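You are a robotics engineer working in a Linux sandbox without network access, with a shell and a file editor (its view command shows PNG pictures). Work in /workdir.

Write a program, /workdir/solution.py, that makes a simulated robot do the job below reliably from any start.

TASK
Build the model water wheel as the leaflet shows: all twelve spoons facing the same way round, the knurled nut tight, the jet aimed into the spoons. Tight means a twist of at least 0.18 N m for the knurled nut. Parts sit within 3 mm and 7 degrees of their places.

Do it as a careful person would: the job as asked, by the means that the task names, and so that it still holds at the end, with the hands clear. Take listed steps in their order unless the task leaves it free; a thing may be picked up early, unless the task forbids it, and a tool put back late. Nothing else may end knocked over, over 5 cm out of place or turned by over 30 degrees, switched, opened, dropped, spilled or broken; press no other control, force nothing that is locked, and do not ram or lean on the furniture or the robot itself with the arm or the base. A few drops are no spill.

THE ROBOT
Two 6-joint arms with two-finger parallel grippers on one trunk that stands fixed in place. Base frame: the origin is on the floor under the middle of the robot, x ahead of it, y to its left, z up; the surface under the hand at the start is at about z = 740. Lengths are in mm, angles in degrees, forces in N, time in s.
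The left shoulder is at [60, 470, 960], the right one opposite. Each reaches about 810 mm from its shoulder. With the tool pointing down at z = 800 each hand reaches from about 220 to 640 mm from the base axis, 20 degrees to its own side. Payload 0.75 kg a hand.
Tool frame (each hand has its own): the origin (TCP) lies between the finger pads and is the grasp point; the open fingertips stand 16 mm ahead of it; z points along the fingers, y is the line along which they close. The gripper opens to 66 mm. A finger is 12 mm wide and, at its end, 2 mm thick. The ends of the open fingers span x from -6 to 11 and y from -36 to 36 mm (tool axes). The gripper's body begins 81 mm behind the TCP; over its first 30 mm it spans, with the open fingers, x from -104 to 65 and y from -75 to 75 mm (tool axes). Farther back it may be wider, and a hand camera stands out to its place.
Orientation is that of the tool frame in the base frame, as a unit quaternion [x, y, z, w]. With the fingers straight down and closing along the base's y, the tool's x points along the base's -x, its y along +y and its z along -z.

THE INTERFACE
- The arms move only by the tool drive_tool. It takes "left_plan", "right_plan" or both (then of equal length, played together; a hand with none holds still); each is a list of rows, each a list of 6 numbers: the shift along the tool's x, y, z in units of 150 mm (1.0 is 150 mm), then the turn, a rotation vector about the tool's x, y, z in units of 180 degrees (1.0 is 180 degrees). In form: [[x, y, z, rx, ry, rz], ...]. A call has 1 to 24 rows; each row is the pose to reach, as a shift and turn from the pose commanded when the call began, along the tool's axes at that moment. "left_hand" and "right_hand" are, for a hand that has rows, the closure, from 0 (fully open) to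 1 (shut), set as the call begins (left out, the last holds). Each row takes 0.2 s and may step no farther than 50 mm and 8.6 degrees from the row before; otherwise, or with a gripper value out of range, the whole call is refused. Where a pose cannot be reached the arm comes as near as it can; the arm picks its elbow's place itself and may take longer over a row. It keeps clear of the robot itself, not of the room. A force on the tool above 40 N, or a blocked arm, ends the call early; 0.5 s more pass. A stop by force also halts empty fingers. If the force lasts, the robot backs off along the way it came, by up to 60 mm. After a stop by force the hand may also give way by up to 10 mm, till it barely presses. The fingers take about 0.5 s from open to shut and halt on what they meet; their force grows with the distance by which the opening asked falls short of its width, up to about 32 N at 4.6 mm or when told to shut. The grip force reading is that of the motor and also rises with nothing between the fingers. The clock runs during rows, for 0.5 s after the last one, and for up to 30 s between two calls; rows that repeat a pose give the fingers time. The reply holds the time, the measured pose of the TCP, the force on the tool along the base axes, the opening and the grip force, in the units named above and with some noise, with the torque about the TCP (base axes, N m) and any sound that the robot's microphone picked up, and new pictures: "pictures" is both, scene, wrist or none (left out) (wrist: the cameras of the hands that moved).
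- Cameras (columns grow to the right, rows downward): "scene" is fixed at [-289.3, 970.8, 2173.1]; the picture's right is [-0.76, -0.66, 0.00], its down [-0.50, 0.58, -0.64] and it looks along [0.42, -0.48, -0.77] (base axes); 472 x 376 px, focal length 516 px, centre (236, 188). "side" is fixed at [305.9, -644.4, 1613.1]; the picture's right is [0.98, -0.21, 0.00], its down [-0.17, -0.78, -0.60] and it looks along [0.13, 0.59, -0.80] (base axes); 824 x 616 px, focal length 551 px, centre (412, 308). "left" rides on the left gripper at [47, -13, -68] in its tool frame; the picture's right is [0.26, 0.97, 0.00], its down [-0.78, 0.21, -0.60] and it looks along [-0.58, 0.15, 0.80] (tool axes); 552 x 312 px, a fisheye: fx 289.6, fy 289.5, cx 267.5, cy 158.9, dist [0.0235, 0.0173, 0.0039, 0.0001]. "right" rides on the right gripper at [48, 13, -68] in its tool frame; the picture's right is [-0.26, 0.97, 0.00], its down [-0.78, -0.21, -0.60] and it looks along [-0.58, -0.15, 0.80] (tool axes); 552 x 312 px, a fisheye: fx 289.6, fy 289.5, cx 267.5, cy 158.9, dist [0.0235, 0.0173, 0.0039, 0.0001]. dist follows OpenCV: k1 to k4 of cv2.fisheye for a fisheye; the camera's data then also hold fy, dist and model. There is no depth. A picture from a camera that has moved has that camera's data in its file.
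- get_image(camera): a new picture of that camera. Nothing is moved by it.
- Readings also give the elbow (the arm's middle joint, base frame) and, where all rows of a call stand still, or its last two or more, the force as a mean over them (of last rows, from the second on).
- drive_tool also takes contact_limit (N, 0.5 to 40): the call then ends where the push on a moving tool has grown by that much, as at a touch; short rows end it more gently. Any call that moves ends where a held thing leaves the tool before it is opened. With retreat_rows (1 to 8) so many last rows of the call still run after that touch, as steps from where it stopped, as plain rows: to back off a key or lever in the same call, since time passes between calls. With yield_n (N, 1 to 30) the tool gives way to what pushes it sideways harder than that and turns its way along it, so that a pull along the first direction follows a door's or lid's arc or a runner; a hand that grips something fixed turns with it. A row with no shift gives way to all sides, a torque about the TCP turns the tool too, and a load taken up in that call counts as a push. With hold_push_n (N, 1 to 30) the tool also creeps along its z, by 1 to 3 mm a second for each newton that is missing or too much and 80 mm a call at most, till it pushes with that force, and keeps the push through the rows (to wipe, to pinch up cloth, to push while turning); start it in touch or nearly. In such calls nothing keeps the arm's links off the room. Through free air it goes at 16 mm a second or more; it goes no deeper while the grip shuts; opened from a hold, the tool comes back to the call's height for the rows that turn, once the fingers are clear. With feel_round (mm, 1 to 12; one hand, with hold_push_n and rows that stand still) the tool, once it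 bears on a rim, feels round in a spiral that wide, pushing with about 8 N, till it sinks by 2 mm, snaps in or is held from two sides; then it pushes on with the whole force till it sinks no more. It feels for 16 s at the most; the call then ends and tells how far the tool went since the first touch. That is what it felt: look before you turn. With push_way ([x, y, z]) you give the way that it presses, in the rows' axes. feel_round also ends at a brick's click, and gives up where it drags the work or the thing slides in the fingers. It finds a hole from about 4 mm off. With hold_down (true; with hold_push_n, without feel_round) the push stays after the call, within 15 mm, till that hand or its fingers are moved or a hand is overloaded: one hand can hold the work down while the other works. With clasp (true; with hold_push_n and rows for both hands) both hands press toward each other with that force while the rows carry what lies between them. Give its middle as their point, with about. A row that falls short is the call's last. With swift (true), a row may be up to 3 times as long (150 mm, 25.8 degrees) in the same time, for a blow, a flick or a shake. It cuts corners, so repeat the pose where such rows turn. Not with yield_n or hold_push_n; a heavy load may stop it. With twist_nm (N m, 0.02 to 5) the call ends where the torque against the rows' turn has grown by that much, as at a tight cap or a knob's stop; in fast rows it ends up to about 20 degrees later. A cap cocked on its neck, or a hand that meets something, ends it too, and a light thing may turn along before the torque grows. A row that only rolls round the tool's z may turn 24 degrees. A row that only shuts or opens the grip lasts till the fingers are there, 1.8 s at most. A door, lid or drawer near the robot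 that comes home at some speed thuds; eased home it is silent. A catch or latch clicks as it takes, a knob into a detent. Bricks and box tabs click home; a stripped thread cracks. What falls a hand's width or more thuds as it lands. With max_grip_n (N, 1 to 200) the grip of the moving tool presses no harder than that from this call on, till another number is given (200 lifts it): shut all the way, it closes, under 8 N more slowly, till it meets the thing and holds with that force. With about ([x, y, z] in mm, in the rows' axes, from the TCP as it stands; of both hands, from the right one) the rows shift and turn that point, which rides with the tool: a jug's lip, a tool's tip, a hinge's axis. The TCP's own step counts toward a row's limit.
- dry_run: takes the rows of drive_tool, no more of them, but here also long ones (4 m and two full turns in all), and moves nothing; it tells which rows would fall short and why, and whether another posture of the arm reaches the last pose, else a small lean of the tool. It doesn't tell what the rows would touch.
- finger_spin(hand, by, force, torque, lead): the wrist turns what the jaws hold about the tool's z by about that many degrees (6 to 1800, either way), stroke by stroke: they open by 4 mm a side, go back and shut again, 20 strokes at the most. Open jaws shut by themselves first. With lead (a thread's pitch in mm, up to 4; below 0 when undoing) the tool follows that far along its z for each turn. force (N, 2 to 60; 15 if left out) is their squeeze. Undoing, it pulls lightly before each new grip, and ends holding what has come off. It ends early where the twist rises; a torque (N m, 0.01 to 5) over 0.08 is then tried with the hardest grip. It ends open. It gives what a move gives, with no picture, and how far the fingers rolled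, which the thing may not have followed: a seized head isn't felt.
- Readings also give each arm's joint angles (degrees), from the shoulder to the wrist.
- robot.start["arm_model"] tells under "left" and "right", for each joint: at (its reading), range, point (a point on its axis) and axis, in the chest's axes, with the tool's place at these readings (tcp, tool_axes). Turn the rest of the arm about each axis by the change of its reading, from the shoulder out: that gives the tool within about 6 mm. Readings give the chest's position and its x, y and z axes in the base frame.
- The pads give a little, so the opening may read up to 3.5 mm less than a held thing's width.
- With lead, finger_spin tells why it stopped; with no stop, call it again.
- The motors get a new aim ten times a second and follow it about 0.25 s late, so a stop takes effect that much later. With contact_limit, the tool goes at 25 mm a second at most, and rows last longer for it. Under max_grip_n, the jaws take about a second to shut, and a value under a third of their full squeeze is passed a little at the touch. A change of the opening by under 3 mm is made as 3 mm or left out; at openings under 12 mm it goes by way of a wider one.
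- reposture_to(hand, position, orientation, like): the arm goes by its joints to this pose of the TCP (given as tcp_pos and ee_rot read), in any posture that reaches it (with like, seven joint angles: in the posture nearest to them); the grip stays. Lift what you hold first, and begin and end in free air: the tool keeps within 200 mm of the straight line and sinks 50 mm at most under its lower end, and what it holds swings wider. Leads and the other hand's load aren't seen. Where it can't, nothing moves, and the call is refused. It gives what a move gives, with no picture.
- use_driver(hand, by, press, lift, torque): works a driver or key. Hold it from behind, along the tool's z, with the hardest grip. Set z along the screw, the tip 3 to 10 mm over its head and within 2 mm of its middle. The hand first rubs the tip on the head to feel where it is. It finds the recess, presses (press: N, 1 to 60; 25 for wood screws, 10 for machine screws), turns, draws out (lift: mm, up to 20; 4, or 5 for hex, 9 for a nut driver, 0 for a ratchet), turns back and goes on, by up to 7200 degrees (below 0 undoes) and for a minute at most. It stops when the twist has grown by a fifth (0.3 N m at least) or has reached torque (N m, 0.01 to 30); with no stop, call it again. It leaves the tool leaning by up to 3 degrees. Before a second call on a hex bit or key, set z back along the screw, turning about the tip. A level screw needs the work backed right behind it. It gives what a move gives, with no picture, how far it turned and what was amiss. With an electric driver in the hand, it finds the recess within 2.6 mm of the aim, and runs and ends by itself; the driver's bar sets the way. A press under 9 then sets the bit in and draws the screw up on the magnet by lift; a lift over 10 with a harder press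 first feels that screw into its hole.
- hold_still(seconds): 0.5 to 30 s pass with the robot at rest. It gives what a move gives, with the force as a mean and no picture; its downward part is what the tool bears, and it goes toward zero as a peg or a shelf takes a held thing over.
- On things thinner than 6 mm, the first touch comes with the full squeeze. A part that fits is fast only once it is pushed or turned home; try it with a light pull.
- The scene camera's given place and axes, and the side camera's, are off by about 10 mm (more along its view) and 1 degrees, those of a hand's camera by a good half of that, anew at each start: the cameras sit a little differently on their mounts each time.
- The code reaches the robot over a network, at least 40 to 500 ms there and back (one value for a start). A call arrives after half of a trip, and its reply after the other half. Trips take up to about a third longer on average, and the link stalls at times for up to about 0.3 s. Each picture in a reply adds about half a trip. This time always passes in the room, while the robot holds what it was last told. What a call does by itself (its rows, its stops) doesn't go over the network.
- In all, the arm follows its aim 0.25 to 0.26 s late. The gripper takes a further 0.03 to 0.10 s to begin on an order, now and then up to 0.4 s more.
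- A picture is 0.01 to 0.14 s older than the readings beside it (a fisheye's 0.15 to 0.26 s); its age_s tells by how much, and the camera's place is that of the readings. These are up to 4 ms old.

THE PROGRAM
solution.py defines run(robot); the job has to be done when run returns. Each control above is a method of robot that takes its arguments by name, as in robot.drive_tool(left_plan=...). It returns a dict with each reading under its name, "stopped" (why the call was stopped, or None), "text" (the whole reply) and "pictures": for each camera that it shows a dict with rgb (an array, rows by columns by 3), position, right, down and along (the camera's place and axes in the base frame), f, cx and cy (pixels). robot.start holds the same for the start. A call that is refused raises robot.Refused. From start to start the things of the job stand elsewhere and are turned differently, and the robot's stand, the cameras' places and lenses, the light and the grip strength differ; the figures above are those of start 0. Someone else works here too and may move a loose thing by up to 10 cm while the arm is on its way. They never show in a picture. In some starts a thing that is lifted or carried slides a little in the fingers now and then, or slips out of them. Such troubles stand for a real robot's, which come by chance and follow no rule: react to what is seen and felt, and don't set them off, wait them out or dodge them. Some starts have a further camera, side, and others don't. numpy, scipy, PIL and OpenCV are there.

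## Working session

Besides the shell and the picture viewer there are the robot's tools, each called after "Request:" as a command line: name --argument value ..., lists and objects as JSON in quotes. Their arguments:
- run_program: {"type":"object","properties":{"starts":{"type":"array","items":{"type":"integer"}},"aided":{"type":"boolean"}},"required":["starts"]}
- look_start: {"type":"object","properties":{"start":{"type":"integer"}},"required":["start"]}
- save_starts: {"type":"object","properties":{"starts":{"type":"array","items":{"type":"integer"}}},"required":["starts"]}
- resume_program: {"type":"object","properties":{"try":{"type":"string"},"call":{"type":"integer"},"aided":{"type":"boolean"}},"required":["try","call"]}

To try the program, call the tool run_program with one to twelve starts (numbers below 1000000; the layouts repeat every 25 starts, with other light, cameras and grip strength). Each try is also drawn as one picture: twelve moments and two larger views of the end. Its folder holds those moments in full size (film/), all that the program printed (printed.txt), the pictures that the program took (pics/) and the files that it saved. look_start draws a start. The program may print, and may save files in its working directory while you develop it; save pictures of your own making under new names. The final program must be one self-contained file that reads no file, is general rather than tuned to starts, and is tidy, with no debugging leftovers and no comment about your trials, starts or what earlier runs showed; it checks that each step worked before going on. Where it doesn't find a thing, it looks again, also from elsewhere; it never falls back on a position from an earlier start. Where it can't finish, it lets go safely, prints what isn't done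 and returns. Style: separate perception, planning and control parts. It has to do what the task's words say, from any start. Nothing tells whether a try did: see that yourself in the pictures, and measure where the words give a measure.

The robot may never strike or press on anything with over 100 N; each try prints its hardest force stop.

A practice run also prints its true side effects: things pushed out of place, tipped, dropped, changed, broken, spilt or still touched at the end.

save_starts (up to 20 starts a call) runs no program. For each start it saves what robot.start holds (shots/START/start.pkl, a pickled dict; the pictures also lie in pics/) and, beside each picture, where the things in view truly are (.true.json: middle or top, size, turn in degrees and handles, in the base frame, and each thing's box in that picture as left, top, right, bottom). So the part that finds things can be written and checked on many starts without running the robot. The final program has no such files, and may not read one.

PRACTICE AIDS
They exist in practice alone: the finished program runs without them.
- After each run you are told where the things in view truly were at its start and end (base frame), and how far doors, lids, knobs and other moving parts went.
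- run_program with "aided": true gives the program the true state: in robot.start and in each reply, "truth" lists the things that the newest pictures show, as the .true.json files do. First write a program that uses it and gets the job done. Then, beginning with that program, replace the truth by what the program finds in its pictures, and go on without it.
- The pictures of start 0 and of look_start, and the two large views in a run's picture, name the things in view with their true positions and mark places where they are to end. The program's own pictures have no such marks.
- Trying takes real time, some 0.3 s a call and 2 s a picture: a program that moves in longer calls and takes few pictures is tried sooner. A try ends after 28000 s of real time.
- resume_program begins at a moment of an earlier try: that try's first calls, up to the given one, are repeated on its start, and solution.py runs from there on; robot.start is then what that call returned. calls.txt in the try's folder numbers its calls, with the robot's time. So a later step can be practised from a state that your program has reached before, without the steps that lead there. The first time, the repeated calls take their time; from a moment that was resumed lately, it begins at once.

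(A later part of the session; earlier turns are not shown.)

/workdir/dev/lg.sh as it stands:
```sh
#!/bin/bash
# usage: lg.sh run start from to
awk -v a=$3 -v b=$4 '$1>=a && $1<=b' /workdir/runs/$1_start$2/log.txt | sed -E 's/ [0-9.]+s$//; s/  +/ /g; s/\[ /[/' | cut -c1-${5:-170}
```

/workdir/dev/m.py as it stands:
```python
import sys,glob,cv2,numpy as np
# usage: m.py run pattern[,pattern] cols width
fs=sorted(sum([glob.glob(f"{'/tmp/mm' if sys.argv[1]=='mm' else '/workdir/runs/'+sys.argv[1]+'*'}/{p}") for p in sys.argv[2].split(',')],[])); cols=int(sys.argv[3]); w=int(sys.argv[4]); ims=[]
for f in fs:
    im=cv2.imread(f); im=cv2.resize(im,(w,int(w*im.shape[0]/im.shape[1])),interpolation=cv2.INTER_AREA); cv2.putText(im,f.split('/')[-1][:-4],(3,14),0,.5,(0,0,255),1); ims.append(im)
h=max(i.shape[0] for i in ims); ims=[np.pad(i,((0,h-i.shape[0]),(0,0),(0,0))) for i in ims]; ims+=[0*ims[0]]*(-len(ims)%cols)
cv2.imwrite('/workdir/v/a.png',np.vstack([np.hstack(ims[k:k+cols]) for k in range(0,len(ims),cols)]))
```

View /workdir/v/a.png

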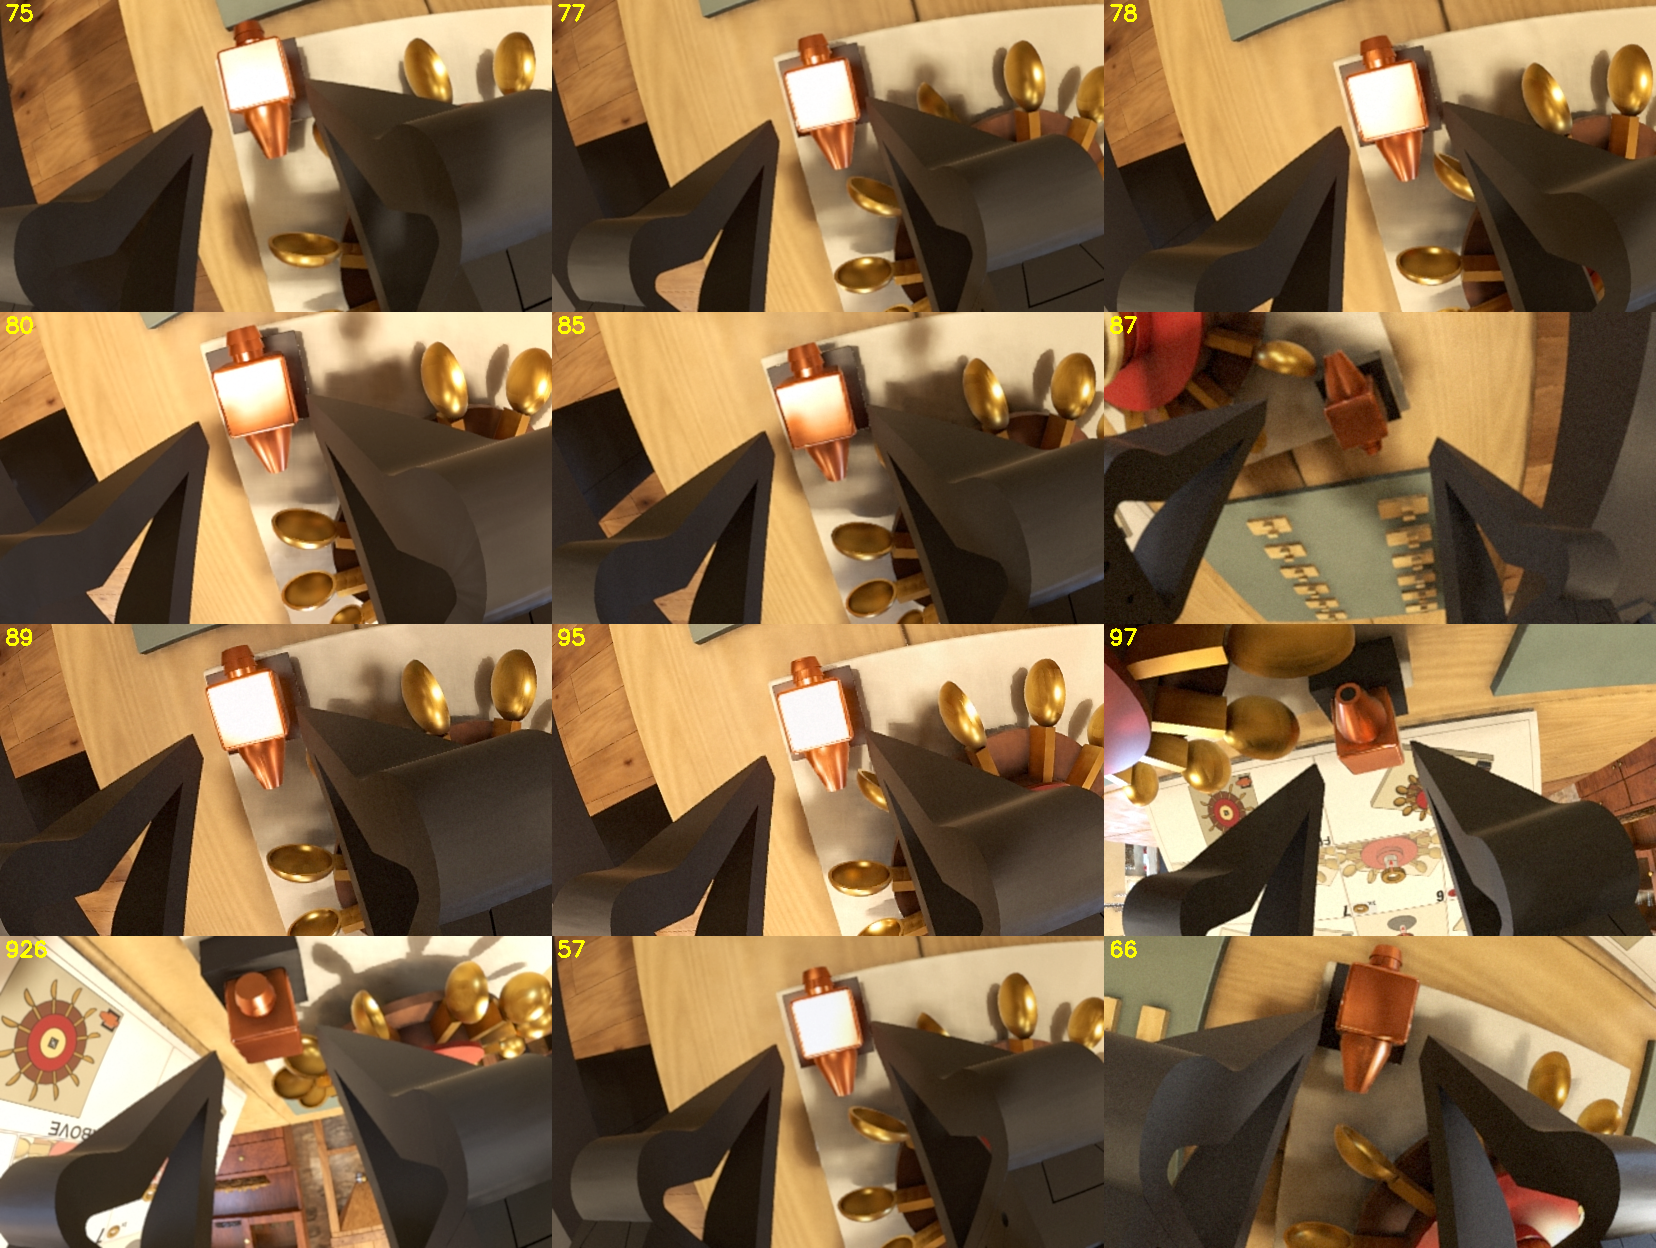

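```bash
cd /workdir; dev/lg.sh 032 75 225 345 200
```

```text
225 offered spoon r 1 m 0.94 [1.9 -3.1 -1.8 -1.4 0.1 3.1] lead 18
227 pass_over spoon r 2 m 0.89 [0.5 -1.1 2. -3.4 -0.7 0.5] 
229 reach [0.4 0.5 -0.5 -0. 0.1 -0.1]
230 shut r gap 5.00 of 6.10
235 held spoon r 1 m 0.99 [-0.4 0.7 -0.6 -0.3 1.4 -0.3] gap 5.0
235 way from_hand 0.9 R:F-x31l-29cr
236 held spoon r 1 m 0.85 [0.8 -0.2 -1.1 -0.7 0.8 0.1] gap 5.0
236 base hub r 1 m 0.95 [-0.1 -0. -0. 0. 0. -1. ] 
237 held spoon r 1 m 0.93 [0.7 -0.3 -0.7 -2.5 0.2 0.6] gap 5.0
237 base hub r 2 m 1.00 [-0.1 0.1 -0. -0. -0. 0. ] 
246 lower -0.3,0.5,17.5 -1.8,-1.1,17.5 o1.0,0.8,10.2 0.5,-1.4,9.0 o0.5,-1.2,5.3 -0.0,-2.5,5.4 o-0.0,-2.3,5.4 o-0.1,-3.1,5.3 o-0.0,-2.3,5.3
247 TROUBLE the spoon does not go into its place
249 held spoon r 1 m 0.81 [1.2 -0. -0.9 -5. 20.5 1.2] gap 5.0
251 base hub r 2 m 1.01 [-0.6 0.1 0. -0.2 -0. -2.4] 
251 way from_hand 2.4 R:F-x33l-9cr
253 held spoon r 1 m 0.90 [-0.1 -0. 0.5 -1.9 0.4 0.2] gap 5.0
253 base hub r 3 m 1.02 [-0.2 -0.2 0.4 -0.1 0. -0. ] 
254 held spoon r 1 m 0.90 [-0.1 -0. 0.7 -1.8 0.3 0.1] gap 5.0
254 base hub r 4 m 1.00 [0.2 0.1 -0.2 0. -0.1 -0.1] 
264 lower 0.5,-0.5,13.9 0.6,0.2,10.5 0.3,0.7,8.1 o0.2,0.8,7.7 o0.3,0.9,7.2 o0.1,0.8,7.1 0.0,1.7,6.2 o-0.1,1.7,6.2 o-0.3,1.9,5.9 o-0.2,2.4,5.5
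265 TROUBLE the spoon does not go into its place
267 held spoon r 1 m 0.79 [-0.1 -0.3 0.4 -1.3 -0. -0.9] gap 5.0
268 TROUBLE the right arm was stopped: stopped in row 14 (right hand): the arm was blocked; the commanded pose is now the measured one
270 held spoon r 1 m 0.77 [2.8 -0.6 -3. -0.8 -0.8 -2.2] gap 5.4
272 TROUBLE the right arm was stopped: stopped in row 5 (right hand): the held thing left the tool; the commanded pose is now the measured one
277 find spoon 
277 find spoon 
277 find spoon 
280 find spoon 
280 find spoon 0.80 [435.1 -48.6 796. ]
280 way from_table 8.8 R:F-x38l-30cr
280 chose spoon [435.1 -48.6 796. ]
282 loose spoon r 2 m 0.97 [-0.2 -0. 1.1 1.3 0.3 -0.1] 
282 way from_table 8.6 R:F-x38l-30cr
284 loose spoon r 3 m 0.87 [0.1 -0.1 -0.7 -1. 0.2 0.1] 
286 reach [0.3 -0.3 0.3 -0.2 0.1 -0.3]
287 shut r gap 5.80 of 6.10
288 held spoon r 1 m 0.75 [0.1 -0.3 -0.1 0. 0.7 -0.4] gap 5.8
288 way from_hand 4.7 R:F-x38l-29cr
289 held spoon r 1 m 0.90 [0. -0.1 -0.2 0.1 -0.1 -0.5] gap 5.8
289 base hub r 1 m 0.33 [-0.2 -0.5 -0.2 0.4 0.1 -1.5] LOST
289 TROUBLE the hub is not where it was
296 put_down
309 way from_table 7.6 L:E+x14l0cb > R:F-x31l-30cr
309 chose spoon [381.4 480.9 746.4]
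313 loose spoon l 2 m 1.06 [0.9 -0.2 -1.3 -2.1 -0.1 1. ] 
313 way from_table 7.9 L:E+x14l0cb > R:F-x31l-30cr
315 loose spoon l 3 m 1.04 [-1. -0.2 -2. -1.9 -0.5 1.5] 
318 reach [-0.7 -0.3 0.3 -0. -0.2 -0.2]
319 shut l gap 14.00 of 13.80
320 held spoon l 1 m 0.83 [-0.7 -0.5 -0.9 0.2 -0.7 1.5] gap 14.0
320 way from_hand 6.6 L:E+x15l1cb > R:F-x31l-30cr
323 held spoon l 1 m 0.97 [0.5 -0.5 -0.2 0.3 -0.5 1.3] gap 14.0
325 offered spoon r 1 m 1.07 [1.1 2.5 4.6 1.7 -1.3 -3.8] lead 30
327 pass_over spoon r 2 m 0.98 [0. -1.2 0.8 -2.6 0.3 -0.4] 
330 reach [-0.8 0.2 -0.3 -0.1 -0.3 -0.3]
331 shut r gap 5.00 of 6.10
336 held spoon r 1 m 1.03 [-0.4 0.4 -0.4 -0.1 1.3 0. ] gap 5.0
336 way from_hand 0.9 R:F-x31l-29cr
338 held spoon r 1 m 0.75 [0. -0.5 0.4 -0.8 0.9 -0.1] gap 5.0
338 base hub r 1 m 0.92 [0.1 0.6 -0.4 0.3 0.2 -4.2] 
338 CENSUS ...XXX.X.... .....XXX.X.X [-0. -0. -0. -0. -0. -0. 0.9 1. -0.8 -0. -0.5 1. ]
338 TROUBLE the place for the spoon is taken
338 STEP 9 fit spoon 6
340 held spoon r 1 m 0.77 [0. -0.5 0.1 -0.6 1.3 -0. ] gap 5.0
342 base hub r 2 m 0.98 [-0.6 0.5 0.3 -0.1 0.1 -0.2] 
342 way from_hand 1.3 R:F-x30l-29cr
343 held spoon r 1 m 0.74 [0.3 -0.4 0.3 -1.3 1.1 0.2] gap 5.0
343 base hub r 3 m 0.98 [0.1 -0.1 -0.2 0.1 -0. 0.3] 
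343 CENSUS .....XXX.X.X .....XXX.X.X [-1. -1. -1. -1. -0.2 1. 1. 1. -1. -0.3 -0. 0.7]
344 held spoon r 1 m 0.77 [0.3 -0.6 0.3 1.2 2.2 -0.7] gap 5.0
344 base hub r 4 m 0.99 [-0.1 -0.1 0.1 -0. 0. -0.1] 
344 CENSUS .....XXX.X.X .....XXX...X [-1. -1. -1. -1. -0.2 1. 1. 1. -1. -1. 0. 1. ]
```

```bash
cd /workdir; cat src/70_arm.py; sed -n 1,200p src/58_check.py
```

```text
# ----------------------------------------------------------------------------------------------------------------
# Control
# ----------------------------------------------------------------------------------------------------------------

ROW_UNITS = np.array([150.0, 150.0, 150.0, 180.0, 180.0, 180.0])
MOST_ROWS = 24


class Arm:
    """Leads one arm, with allowance for the sag and the friction of its joints.

    mate is the other arm. load is what the hand holds, in the tool's frame, and grip is the grip by which it does.
    """

    def __init__(self, robot, side):
        self.robot, self.side = robot, side
        self.read(robot.start)
        picture = robot.start['pictures'][side]
        camera = shift(picture['position'])
        camera[:3, :3] = Rotation.from_matrix(np.c_[picture['right'], picture['down'], picture['along']]).as_matrix()
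        self.calibration = Calibration(side, inverse(self.reading) @ camera)
        self.command, self.sure = self.reading, False
        self.trims = np.zeros((2, 6))
        self.closure = 0.0
        self.mate = self.load = self.grip = None

    def read(self, reply):
        self.reading = shift(reply[self.side + '_tcp_pos'])
        self.reading[:3, :3] = Rotation.from_quat(reply[self.side + '_ee_rot']).as_matrix()
        self.joints = solve_joints(self.side, self.reading)
        self.gap = reply[self.side + '_finger_gap']
        self.force = np.array(reply[self.side + '_contact_force'])
        self.torque = np.array(reply[self.side + '_ft_torque'])

    def ask(self, control, **arguments):
        try:
            reply = control(**arguments)
        except self.robot.Refused as refusal:
            raise Trouble(f'the robot refused a move of the {self.side} arm: {refusal}') from refusal
        self.read(reply)
        self.mate.read(reply)
        return reply

    @property
    def pose(self):
        return self.calibration.tool(self.joints)

    def twist_about(self, point):
        """The torque (N m) on the hand about the upright axis through a point."""
        return (self.torque + cross(self.pose[:3, 3] - point, self.force) / 1000)[2]

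    def points(self):
        """Points of the hand and of what it holds, in the tool's frame."""
        points = hand_points(self.gap)
        return points if self.load is None else np.r_[points, apply(self.load.pose, self.load.shape.outline)]

    def held(self):
        return [] if self.load is None else [Thing(self.load.shape, self.pose @ self.load.pose)]

    def things(self):
        """The arm and what it holds, as things to keep clear of."""
        frames = self.calibration.frames(self.joints)
        return hand_things(frames[-1], self.gap) + [Thing(ARM_LINK, frames[3] @ shift(0, 0, -FOREARM))] + self.held()

    def band(self, joints):
        mass = 0.0 if self.load is None else self.load.shape.mass
        return np.array(sag_and_friction(self.side, joints, mass)) + self.trims

    def rebase(self):
        """Commands the pose at which the arm stands, so that the command is known. Only in free air."""
        joints = self.joints - self.band(self.joints)[0]
        pose, sign = tool_pose(self.side, joints), INWARD[self.side]
        like = np.insert(joints * [sign, 1, 1, sign, 1, sign], 2, 0.0)
        self.ask(self.robot.reposture_to, hand=self.side, position=pose[:3, 3].tolist(), like=like.tolist(),
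                 orientation=Rotation.from_matrix(pose[:3, :3]).as_quat().tolist())
        self.command, self.sure = pose, True

    def play(self, poses, **options):
        """Commands poses, one to a row, with more rows between those that are too far apart."""
        rows, before = [], self.command
        for pose in poses:
            step = step_between(before, pose)
            count = int(max(np.linalg.norm(step[:3]) / 47, np.linalg.norm(step[3:]) / 8.3)) + 1
            rows += poses_between(before, pose, count)
            before = pose
        *firsts, last = np.array_split(rows, -(-len(rows) // MOST_ROWS))
        for part in firsts:
            self.call(part)
        return self.call(last, **options)

    def call(self, rows, **options):
        plan = [(step_between(self.command, row) / ROW_UNITS).tolist() for row in rows]
        orders = {self.side + '_plan': plan, self.side + '_hand': self.closure}
        reply = self.ask(self.robot.drive_tool, **orders, **options)
        self.command = rows[-1]
        if reply['stopped'] or 'out of reach' in reply['text']:
            self.command, self.sure = self.reading, False
            raise Trouble(f'the {self.side} arm was stopped: {reply["stopped"] or "out of reach"}')
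        return reply

    def follow(self, aims, free=True, picture=False):
        """Leads the joints through aims, one to a row, and lets them come to rest. It learns from free moves."""
        commands, before, push = [], self.joints, np.zeros(6)
        for aim in aims:
            push = np.clip(push + (aim - before) / 0.02, -1, 1)
            sag, friction = self.band(aim)
            commands.append(aim - sag + push * friction)
            before = aim
        commands += [commands[-1]] * 2 + [aims[-1] - sag]
        poses = [tool_pose(self.side, joints) for joints in commands]
        reply = self.play(poses, pictures='wrist' if picture else 'none')
        if free and np.linalg.norm((self.reading - tool_pose(self.side, aims[-1]))[:3, 3]) > 20:
            self.sure = False
            raise Trouble(f'the {self.side} arm did not get where it should')
        if free:
            miss = np.clip(self.joints - aims[-1], -0.3, 0.3) * (abs(push) == 1)
            self.trims += 0.12 * np.array([miss, -miss * push])
        return self.view_of(reply) if picture else None

    def go_by(self, route, picture=False):
        """Goes through free air, straight in the joints from one end of a leg to the next."""
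        aims, before = [], self.joints
        for joints in route:
            length = travel(before, joints)
            if length > 1 or joints is route[-1]:
                turn = np.linalg.norm(step_between(tool_pose(self.side, before), tool_pose(self.side, joints))[3:])
                count = int(max(length / 34, turn / 7, abs(joints - before).max() / 7.5)) + 2
                shares = np.minimum(np.arange(count) + 0.5, count - 1) / (count - 1)
                aims += list(before + np.outer(shares, joints - before))
                before = joints
        return self.follow(aims, picture=picture)

    def go_along(self, poses, free=True, picture=False):
        """Leads the tool through poses, one to a row."""
        aims = np.array([self.calibration.joints(pose) for pose in poses])
        if joint_room(aims, JOINT_SLACK).min() < 0:
            raise Trouble(f'the {self.side} arm cannot reach that')
        return self.follow([self.joints + 0.02 * np.clip((aims[0] - self.joints) / 0.02, -1, 1), *aims], free, picture)

    def go_straight(self, pose, pace=8.0, free=True, picture=False):
        """Goes to a pose in a straight line, by so many mm a row."""
        step = step_between(self.pose, pose)
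        count = int(max(np.linalg.norm(step[:3]), 3 * np.linalg.norm(step[3:])) / pace) + 1
        return self.go_along(poses_between(self.pose, pose, count), free, picture)

    def set_gap(self, gap, **options):
        self.closure = float(np.clip(1 - gap / FULL_GAP, 0, 1))
        self.call([self.command] * 2, **options)

    def view_of(self, reply):
        view = View(reply['pictures'][self.side], self.calibration, self.joints, self.gap)
        view.blinds = self.held() + self.mate.things()
        return view

    def look(self):
        self.ask(self.robot.hold_still, seconds=0.5)
        return self.view_of(self.robot.get_image(camera=self.side))
# ----------------------------------------------------------------------------------------------------------------
# Perception: checking on known things
# ----------------------------------------------------------------------------------------------------------------

POOR_MERIT = 0.55
LOOSE_SD = np.array([3, 3, 2, 5, 5, 5])
BASE_SD = np.array([3, 3, 1, 0.3, 0.3, 3])
SEATED_SD = np.array([2, 2, 2, 3, 3, 3])
HELD_SD = np.array([2, 0.3, 2, 3, 3, 1.5])
OFFERED_SD = np.array([3, 3, 3, 4, 4, 4])
AXLE_SD = np.array([1, 1, 0.3, 0.1, 0.1, 1])
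NARROW, WIDE = (2.4, 1.5, 1.2), (7, 4.5, 2.4, 1.5, 1.2)

# The turn by which a part faces the wrong way, and the piece of it that tells. A lead within DOUBT tells nothing.
TELLTALES = {SPOON: (rx(180), BOWL), NOZZLE: (rz(180), NOZZLE)}
DOUBT = 6.0


def fitted(views, start, sd, spreads, others, pivot=None, handicap=0.0):
    found = align(views, start, sd, spreads, others, pivot)
    found.merit = merit(views, found, others, 1.5) - handicap
    return found


def refit(views, thing, sd, others, pivot=None):
    """A known thing where the views have it."""
    return best_of([fitted(views, thing, sd, NARROW, others, pivot),
                    fitted(views, thing, sd, WIDE, others, pivot, 0.01)])


def refit_loose(views, part, scene):
    """A loose part near where it was."""
    others = scene.without(part)
    found = refit(views, part, LOOSE_SD, others)
    found.merit -= unrest(found, others)
    return found if found.merit > GOOD_MERIT + 0.15 else best_of([found, settle(views, part, others)])


def refit_held(view, shape, grip, others):
    """A part in the hand that took a view, by a grip from which it may have slid.

    A spoon may have rolled over, and the hub may have sunk till the fingers caught its square end.
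    """
    pinch, pose = view.tool @ shift(PINCH - 2 * UP), view.tool @ inverse(grip.pose)
    bare = copy.copy(view)
    bare.blinds = []
    fits = [refit([bare], Thing(shape, pose), HELD_SD, others, pinch)]
    if fits[0].merit < GOOD_MERIT:
        regripped = shape in (SPOON, HUB) and abs(view.gap + 1 - grip.width) > 3
        poses = [pose]
        if regripped and shape is SPOON:
            poses = [pose @ rx(roll) for roll in (0, 90, 270)]
        elif regripped:
            poses = [pose @ shift(0, 0, -sunk) @ rz(yaw) for sunk in (12, 22) for yaw in range(0, 30, 6)]
        slides = itertools.product((-6, 0, 6), (-4, 0, 4), range(-60, 61, 10) if shape is not HUB else (-8, 0, 8))
        starts = [Thing(shape, pinch @ shift(x, 0, z) @ ry(angle) @ inverse(pinch) @ start)
                  for x, z, angle in slides for start in poses]
        starts.sort(key=lambda start: -merit([bare], start, others, 5))
        handicap = 0.04 if regripped else 0.14
        fits += [fitted([bare], start, HELD_SD, WIDE, others, pinch, handicap) for start in starts[:8]]
    return best_of(fits)


def refit_offered(views, tool, part):
    """A part that the other hand holds at a pose of its tool. It may have pivoted, and the arms may disagree."""
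    pinch, sight = tool @ shift(PINCH - 2 * UP), unit(part.centre - views[-1].place)
    aside = unit(cross(sight, part.pose[:3, 0]))
    steps = list(itertools.product(np.arange(-6, 7, 1.5), (-4, 0, 4), range(-24, 25, 2)))
    moves = np.array([shift(a * aside + b * cross(aside, sight)) @ pinch @ ry(angle) @ inverse(pinch)
                      for a, b, angle in steps])
    fits = [fitted(views, part.at(moves[k] @ part.pose), OFFERED_SD, NARROW, (), handicap=0.002 * abs(steps[k][2]))
            for k in np.argsort(-edge_scores(views, part, moves))[:8]]
    return best_of([refit(views, part, OFFERED_SD, ()), *fits])


def evidence(views, thing, others):
    """How many more edges of a thing the views show than chance would."""
    total = 0.0
    for view, trace in trace_all(views, thing, others, None):
        apart = np.unique((trace.pixels // 4).astype(int) @ [1000, 1], return_index=True)[1]
        total += (support(view, trace, 1.2)[apart] - 0.4).sum()
    return total


def either_way(views, part, fit, others):
    """Fits a part as it should face and the other way. Returns the fit to go by, and the lead of the first."""
    if part.shape not in TELLTALES:
        return fit(part), np.inf
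    turn, telltale = TELLTALES[part.shape]
    fits = fit(part), fit(part.at(part.pose @ turn))
    own, other = (40 * found.merit + evidence(views, Thing(telltale, found.pose), others) for found in fits)
    return fits[int(own - other < -DOUBT)], own - other


def deviation(shape, pose, other):
    """How far apart two poses of a shape are, in mm and in degrees. A round part may turn about its axis."""
    distance = np.linalg.norm(apply(pose, shape.centre) - apply(other, shape.centre))
    if shape in (WASHER, HUB, COVER, NUT):
        return distance, angle_between(pose[:3, 2], other[:3, 2])
    return distance, np.linalg.norm(step_between(pose, other)[3:])


def refit_seated(views, shape, goal, scene):
    """The part that should sit at a pose, and the lead by which it does so the right way round."""
    others = scene.without(*scene.at_place(shape, goal))
    found, lead = either_way(views, Thing(shape, goal), partial(refit, views, sd=SEATED_SD, others=others), others)
    too_low = max((apply(goal, shape.centre) - found.centre)[2], 0)
    distance, angle = deviation(shape, shift(too_low * UP) @ found.pose, goal)
    return found, lead if found.merit > POOR_MERIT and distance < 3.5 and angle < 7 else -np.inf


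def refit_base(views, base, scene):
    """The pose of the stand or the hub near where it was, or None. The hub may have spun; whole slots are not told."""
    raised = scene.stand.place[2] - TABLE
    pose = shift(0, 0, np.clip(raised, -2.5, 2.5) - raised) @ levelled(base.pose)
    start, others = base.at(pose), scene.without(base)
    if base.shape is HUB and scene.seated(COVER):
        start, others = scene.laden(base).at(pose), scene.without(base, *scene.borne_by(base))
    found = refit(views, start, BASE_SD, others)
    if base.shape is HUB:
        spun = [fitted(views, found.at(found.pose @ rz(yaw)), BASE_SD, WIDE, others, None, 0.01) for yaw in (10, 20)]
        found = best_of([found, *spun])
    last = edge_support(views[-1:], found, others, 1.5)
    if edge_share(views, found, others, 1.5) < 0.4 or (len(last) > 40 and last.mean() < 0.33):
        return None
    turn = heading((inverse(pose) @ found.pose)[:2, 0])
    return found.pose @ rz(wrap(turn, 360 / SLOTS) - turn)


def refit_mat(views, mat, scene):
    """The pose of a mat, which may have been pushed a little."""
    others, reach = scene.without(mat), range(-36, 37, 4)
    moves = level_moves(mat.centre, reach, reach, range(-10, 11, 2))
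    starts = [mat.at(moves[k] @ mat.pose) for k in np.argsort(-edge_scores(views, mat, moves))[:4]]
    pushed = best_of([fitted(views, start, FLAT_SD, WIDE, others) for start in starts])
    in_place = fitted(views, mat, AXLE_SD, NARROW, others)
    return pushed.pose if pushed.merit > max(in_place.merit + 0.15, GOOD_MERIT) else mat.pose


def refit_square(views, hub, scene):
    """The pose of the hub's square end. The slots leave three ways open in which it may be turned."""
    poses = [hub.pose @ rz(360 / SLOTS * k) for k in range(3)]
    return best_of([refit(views, Thing(SQUARE, pose), AXLE_SD, scene.without(hub)) for pose in poses]).pose


def slot_signs(views, hub, slots):
    """For each slot of the hub, how clearly (from -1 to 1) the views show a spoon standing out of it."""
    paddles, signs = [Thing(PADDLE, slot) for slot in slots], []
    for paddle in paddles:
        edges = edge_support(views, paddle, [hub, *paddles], 1.5)
        likeness = edges.mean() + 0.7 * tint_share(views, paddle, brass, [hub, *paddles])
        signs.append(np.clip((likeness - 0.46) / 0.15, -1, 1) * ramp(len(edges), 20, 80))
    return np.array(signs)


def filled_slots(signs, before):
    """Which slots are filled, by their signs and by what was known before the wheel may have spun."""
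    def likelihood(count):
        return signs @ np.roll(before, count) - 0.7 * (count != 0) - 0.02 * abs(count)

    before = np.roll(before, max(range(-SLOTS // 2, SLOTS // 2), key=likelihood))
    return np.where(abs(signs) > 0.7, signs > 0, before)
```

```bash
cd /workdir; dev/lg.sh 032 75 190 224 200; ls runs/032_start75 | grep -E "^o02[3-9]" | tr '\n' ' '; python3 dev/m.py 032_start75 "o0236_held*,o0237_held*,o0237_base*,o0249_held*,o0251_base*,o0254_held*,o0267_held*,o0270_held*,o0289_base*" 3 552
```

```text
192 loose spoon l 2 m 1.06 [-0.1 0.5 1. -2.2 -1.1 0.5] 
192 way from_table 3.3 L:F-x31l-15cr
195 loose spoon l 3 m 0.90 [-0.3 -1.1 -2.1 2. 1.4 -0.9] 
197 reach [0.8 -0.1 -0.3 -0.1 0.1 -0. ]
198 shut l gap 5.00 of 6.10
199 held spoon l 1 m 0.87 [0.4 0.2 2.5 0.6 0.6 0.4] gap 5.0
199 way from_hand 1.4 L:F-x31l-14cr
201 held spoon l 1 m 0.96 [-0.4 -0.1 1.6 0.4 -0.2 0.4] gap 5.0
201 base hub l 1 m 1.01 [0.3 -0.3 -0.2 0.1 -0.1 0.3] 
202 held spoon l 1 m 0.94 [-0.5 -0.2 1.6 1.7 1.1 0.8] gap 5.0
202 base hub l 2 m 1.04 [0.3 -0. -0. -0. 0. 0.3] 
206 lower 0.5,0.1,15.8 -0.2,0.3,10.3 0.1,-0.4,4.2 -0.4,-0.4,0.7
208 seated spoon l 1 m 1.12 [0.4 0.2 -0.3 0.7 2. -0.5] lead 24
208 STEP 8 fit spoon 5
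208 way from_table 7.0 L:E+x4l0cb > R:F-x31l-30cr
208 chose spoon [496.1 425.1 754.3]
212 loose spoon l 2 m 0.93 [0.2 -0.3 1. 5.2 1. -2. ] 
212 way from_table 7.1 L:E+x4l0cb > R:F-x31l-30cr
215 loose spoon l 3 m 0.98 [-0.2 0. 0.6 1.8 -0.4 0. ] 
219 reach [-0.4 -1.9 -0.4 0.3 -0.1 0.1]
220 shut l gap 14.40 of 13.80
221 held spoon l 1 m 1.06 [1.5 0.9 -1.3 -1.9 -1.9 0.4] gap 14.4
221 way from_hand 6.5 L:E+x5l0cb > R:F-x31l-30cr
223 held spoon l 1 m 1.06 [0.1 1.3 2.8 0.1 -1.4 -2.2] gap 14.4
o0235_held_spoon.jpg o0236_base_hub.jpg o0236_held_spoon.jpg o0237_base_hub.jpg o0237_held_spoon.jpg o0249_held_spoon.jpg o0251_base_hub.jpg o0253_base_hub.jpg o0253_held_spoon.jpg o0254_base_hub.jpg o0254_held_spoon.jpg o0267_held_spoon.jpg o0270_held_spoon.jpg o0282_loose_spoon.jpg o0284_loose_spoon.jpg o0288_held_spoon.jpg o0289_base_hub.jpg o0289_held_spoon.jpg 
```

View /workdir/v/a.png

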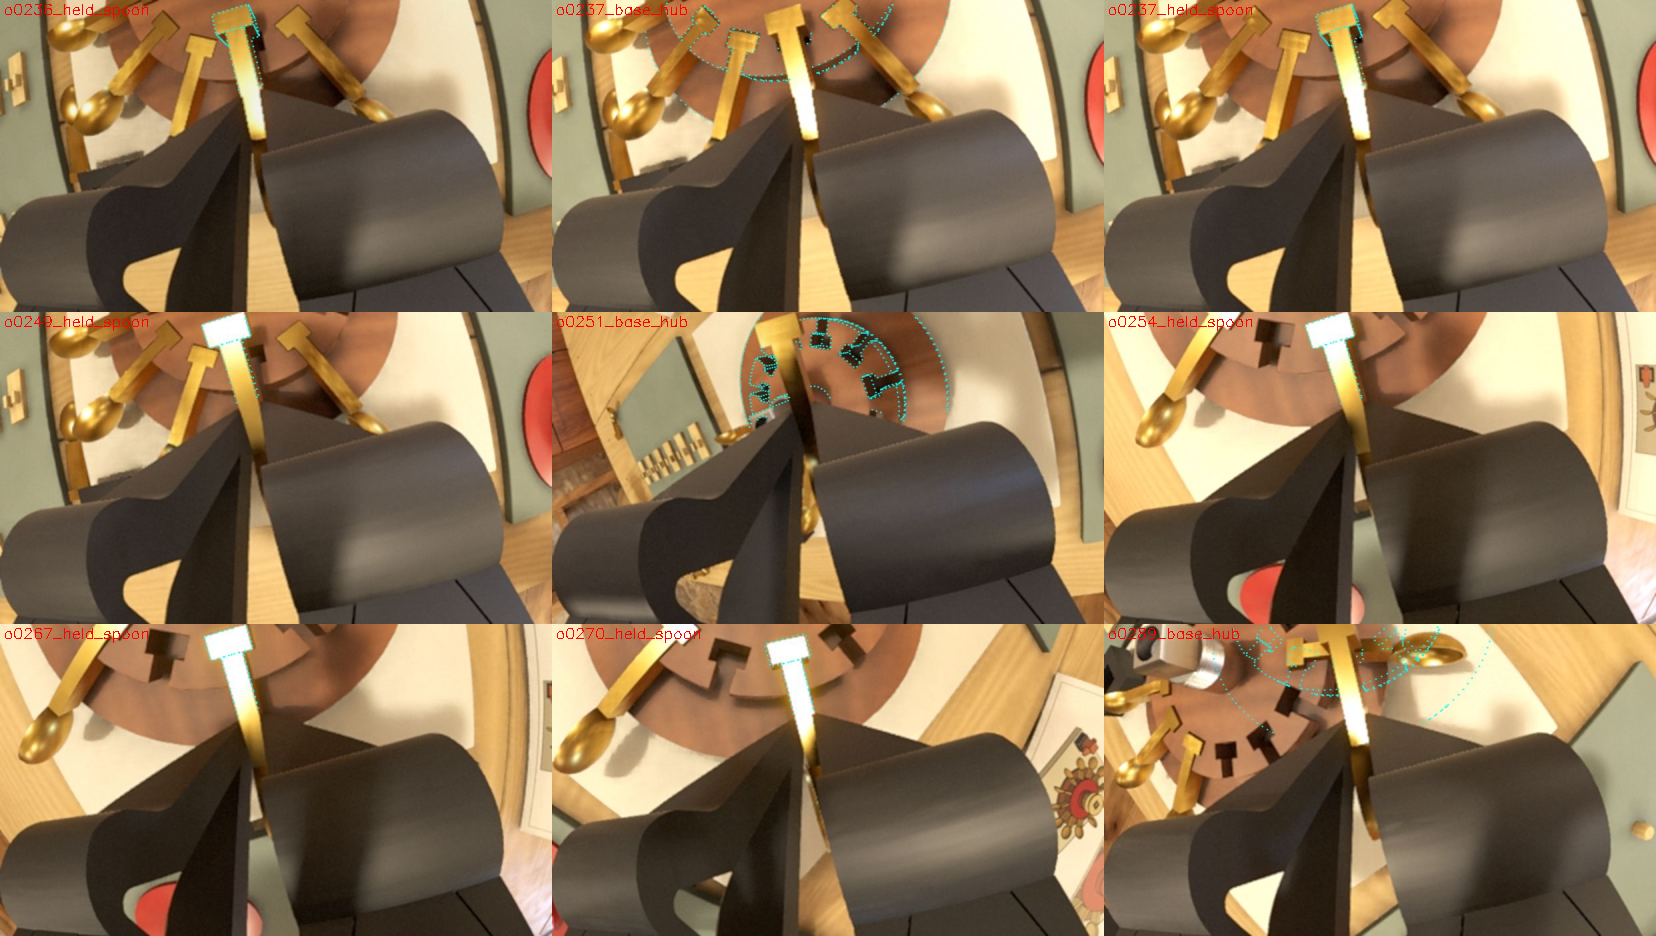

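```bash
cd /workdir; ls runs/032_start75 | grep -v "^o0" | tr '\n' ' '; sed -n '1,3p;250,275p' runs/032_start75/calls.txt | cut -c1-260; cat src/62_grips.py
```

```text
calls.txt ck_1.pkl ck_10.pkl ck_11.pkl ck_12.pkl ck_13.pkl ck_14.pkl ck_15.pkl ck_16.pkl ck_17.pkl ck_18.pkl ck_19.pkl ck_2.pkl ck_20.pkl ck_21.pkl ck_22.pkl ck_23.pkl ck_3.pkl ck_4.pkl ck_5.pkl ck_6.pkl ck_7.pkl ck_8.pkl ck_9.pkl film film.png log.txt o1003_check_nut_nut.jpg o1013_check_nut_nut.jpg o1023_check_nut_nut.jpg o1033_check_nut_nut.jpg o1043_check_nut_nut.jpg o1053_check_nut_nut.jpg o1063_check_nut_nut.jpg o1073_check_nut_nut.jpg o1083_check_nut_nut.jpg o1093_check_nut_nut.jpg o1103_check_nut_nut.jpg o1113_check_nut_nut.jpg o1123_check_nut_nut.jpg o1133_check_nut_nut.jpg o1137_check_nut_nut.jpg o1144_base_hub.jpg o1144_square_square.jpg o1146_loose_pulley.jpg o1149_loose_pulley.jpg o1155_held_pulley.jpg o1156_base_hub.jpg o1156_held_pulley.jpg o1157_base_hub.jpg o1157_held_pulley.jpg o1163_seated_pulley.jpg o1165_base_stand.jpg o1168_loose_nozzle.jpg o1171_loose_nozzle.jpg o1176_held_nozzle.jpg o1179_held_nozzle.jpg o1180_offered_nozzle.jpg o1182_pass_over_nozzle.jpg o1193_held_nozzle.jpg o1195_held_nozzle.jpg o1197_offered_nozzle.jpg o1199_pass_over_nozzle.jpg o1209_held_nozzle.jpg o1211_base_stand.jpg o1211_held_nozzle.jpg o1212_base_stand.jpg o1212_held_nozzle.jpg o1225_seated_nozzle.jpg pics printed.txt refits.pkl solution.py 1 0.9 s reposture_to
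2 4.8 s drive_tool
3 5.7 s reposture_to
250 744.7 s drive_tool
251 749.0 s drive_tool
252 754.1 s drive_tool
253 758.6 s drive_tool
254 761.4 s drive_tool
255 763.9 s drive_tool
256 766.1 s drive_tool
257 768.4 s drive_tool
258 772.5 s drive_tool
259 776.6 s drive_tool
260 780.7 s drive_tool
261 783.2 s drive_tool
262 787.3 s drive_tool
263 791.4 s drive_tool
264 795.5 s drive_tool
265 798.2 s drive_tool
266 799.5 s hold_still
267 799.6 s get_image
268 803.9 s drive_tool
269 805.2 s hold_still
270 805.4 s get_image
271 807.0 s reposture_to
272 809.2 s drive_tool
273 811.3 s drive_tool
274 812.2 s reposture_to
275 814.3 s drive_tool
# ----------------------------------------------------------------------------------------------------------------
# Planning: grips and seats
# ----------------------------------------------------------------------------------------------------------------

PINCH = np.array([3.6, 0.0, 15.15])

# pose is that of the tool in the part's frame; gap is how far the fingers open to come and to go.
Grip = namedtuple('Grip', 'pose width gap cost')

# Where room is tight, the hand may come tilted or to one side of its grip: the part gives way as the fingers shut.
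STRAIGHT = np.eye(4)
ASKEW = [turn_about(PINCH - 2 * UP, rx(tilt)) @ shift(0, aside, 0)
         for tilt, aside in itertools.product((0, -15, 15, -30, 30), (0, -1.5, 1.5, -3, 3))]

# A part goes down into its seat from so high (entry) above one of the poses, which are in the frame of the base.
Seat = namedtuple('Seat', 'base poses entry')


def opening_for(width):
    return float(np.clip(width + 9, 14, FULL_GAP))


def pinches(frame, width, leans, depths, cost=0.0):
    """Grips that close along the frame's y, with the fingertips so deep beyond its origin."""
    return [Grip(frame @ ry(lean) @ rz(roll) @ shift(UP * depth - PINCH), width, opening_for(width),
                 cost + (wrap(lean, 180) / 60) ** 2 + 0.2 * (max(depths) - depth))
            for lean, roll, depth in itertools.product(leans, (0, 180), depths)]


def round_pinches(height, width, leans, depths, step=20, cost=0.0):
    return [grip for yaw in range(0, 360, step)
            for grip in pinches(shift(0, 0, height) @ rz(yaw) @ rx(180), width, leans, depths, cost)]


# Grips to turn the nut, to turn the hub by its sleeve, and to draw the stand by its axle; each in that thing's frame.
NUT_GRIPS = pinches(rx(180), 44.8, range(0, 41, 10), (1.5,))
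SLEEVE_GRIPS = pinches(shift(0, 0, 44) @ rx(180), 23.6, range(0, 41, 10), (3.0,))
AXLE_GRIPS = round_pinches(55, 11.8, (15, 30), (3.0,))

# The fingertips set down on the origin.
PRESS_GRIPS = round_pinches(0, 0, (0, 15, 30), (0.0,), 30)


def spoon_grips():
    grips, leans = [], range(-45, 46, 15)
    for x in (4, 9, 14, 20, 26, 32, 37):
        cost = ((x - 26) / 35) ** 2
        for turn in (90, 270):
            grips += pinches(shift(x, 0, 0) @ rx(turn), STEM_HEIGHT, leans, (2.5, 0.5), cost)
        for turn in (0, 180):
            grips += pinches(shift(x, 0, 0) @ rx(turn), 12 if x == 4 else STEM_WIDTH, leans, (2.5, -2.0), cost)
    return grips


def nozzle_grips():
    return (pinches(shift(0, 0, 16) @ rx(180), 25, range(0, 360, 10), (5.0, -3.0))
            + pinches(shift(0, 0, 6.4) @ rx(90), 44.8, range(0, 360, 20), (3.0,), 0.5)
            + [grip for yaw in (0, 90)
               for grip in pinches(shift(0, 0, -10) @ rz(yaw), 18.1, range(-100, 101, 20), (2.0,), 0.5)])


def approach_points(gap):
    """Points of the hand, and of the way of its fingertips as it comes."""
    tips = FINGER_RINGS[0] - UP * np.arange(5, 36, 5)[:, None, None]
    return np.concatenate([hand_points(gap)] + [apply(pose, tips[:, :4].reshape(-1, 3)) for pose in finger_poses(gap)])


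@cache
def grips_of(shape):
    """The grips of a shape in which the hand meets it with the fingertips alone."""
    upright, any_way = range(0, 61, 15), range(0, 181, 15)
    grips = {WASHER: lambda: round_pinches(0, 40, any_way, (2.0, 0.0)),
             NUT: lambda: round_pinches(0, 44.8, any_way, (3.0, 0.5)),
             PULLEY: lambda: round_pinches(0, 54, any_way, (5.0,)),
             COVER: lambda: round_pinches(10, 47.6, upright, (2.5, 0.0)),
             HUB: lambda: (round_pinches(60, 16.5, upright, (4.0,), 90)
                           + round_pinches(44, 23.6, upright, (3.0,), cost=1.0)),
             SPOON: spoon_grips, NOZZLE: nozzle_grips}[shape]()
    return [grip for grip in grips if shape.distances(apply(grip.pose, approach_points(grip.gap))).min() > 2
            and shape.distances(apply(grip.pose, finger_points(grip.width))).min() > -0.7]


@cache
def seat_of(shape):
    def level(height, step, flips=(0, 180)):
        return np.array([shift(0, 0, height) @ rz(yaw) @ rx(flip) for yaw in range(0, 360, step) for flip in flips])

    slots = [rz(360 / SLOTS * k) @ shift(ROOT_RADIUS, 0, SLOT_FLOOR + STEM_HEIGHT / 2) for k in range(SLOTS)]
    return {WASHER: Seat(STAND, level(BOSS_TOP + WASHER_HEIGHT / 2, 15), AXLE_TOP - BOSS_TOP),
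            HUB: Seat(STAND, level(BOSS_TOP + WASHER_HEIGHT, 15, [0]), AXLE_TOP - BOSS_TOP - WASHER_HEIGHT),
            SPOON: Seat(HUB, np.array(slots), DRUM_TOP - SLOT_FLOOR),
            COVER: Seat(HUB, level(DRUM_TOP, 15, [0]), HUB_TOP - DRUM_TOP),
            NUT: Seat(HUB, level(THREAD_START + NUT_HEIGHT / 2, 15), HUB_TOP - THREAD_START),
            PULLEY: Seat(HUB, level(THREAD_TOP + PULLEY_HEIGHT / 2, 90), HUB_TOP - THREAD_TOP),
            NOZZLE: Seat(STAND, np.array([shift(*SOCKET, SOCKET_TOP + 0.6) @ rz(-90)]), PEG_LENGTH)}[shape]


def root_cost(grip):
    """How far a grip of a spoon is from one that leaves the root free, and in the camera's sight."""
    tip, along = apply(grip.pose, PINCH), grip.pose[:3, 2]
    if not (19 < tip[0] < 41 and tip[2] < 4.5 and along[2] < -0.6):
        return np.inf
    unseen = grip.pose[0, 0] > 0
    return ((tip[0] - 26) / 7) ** 2 + 0.5 * max(tip[2] + 1, 0) + 10 * max(along[0] + 0.15, 0) + 12 * unseen
```

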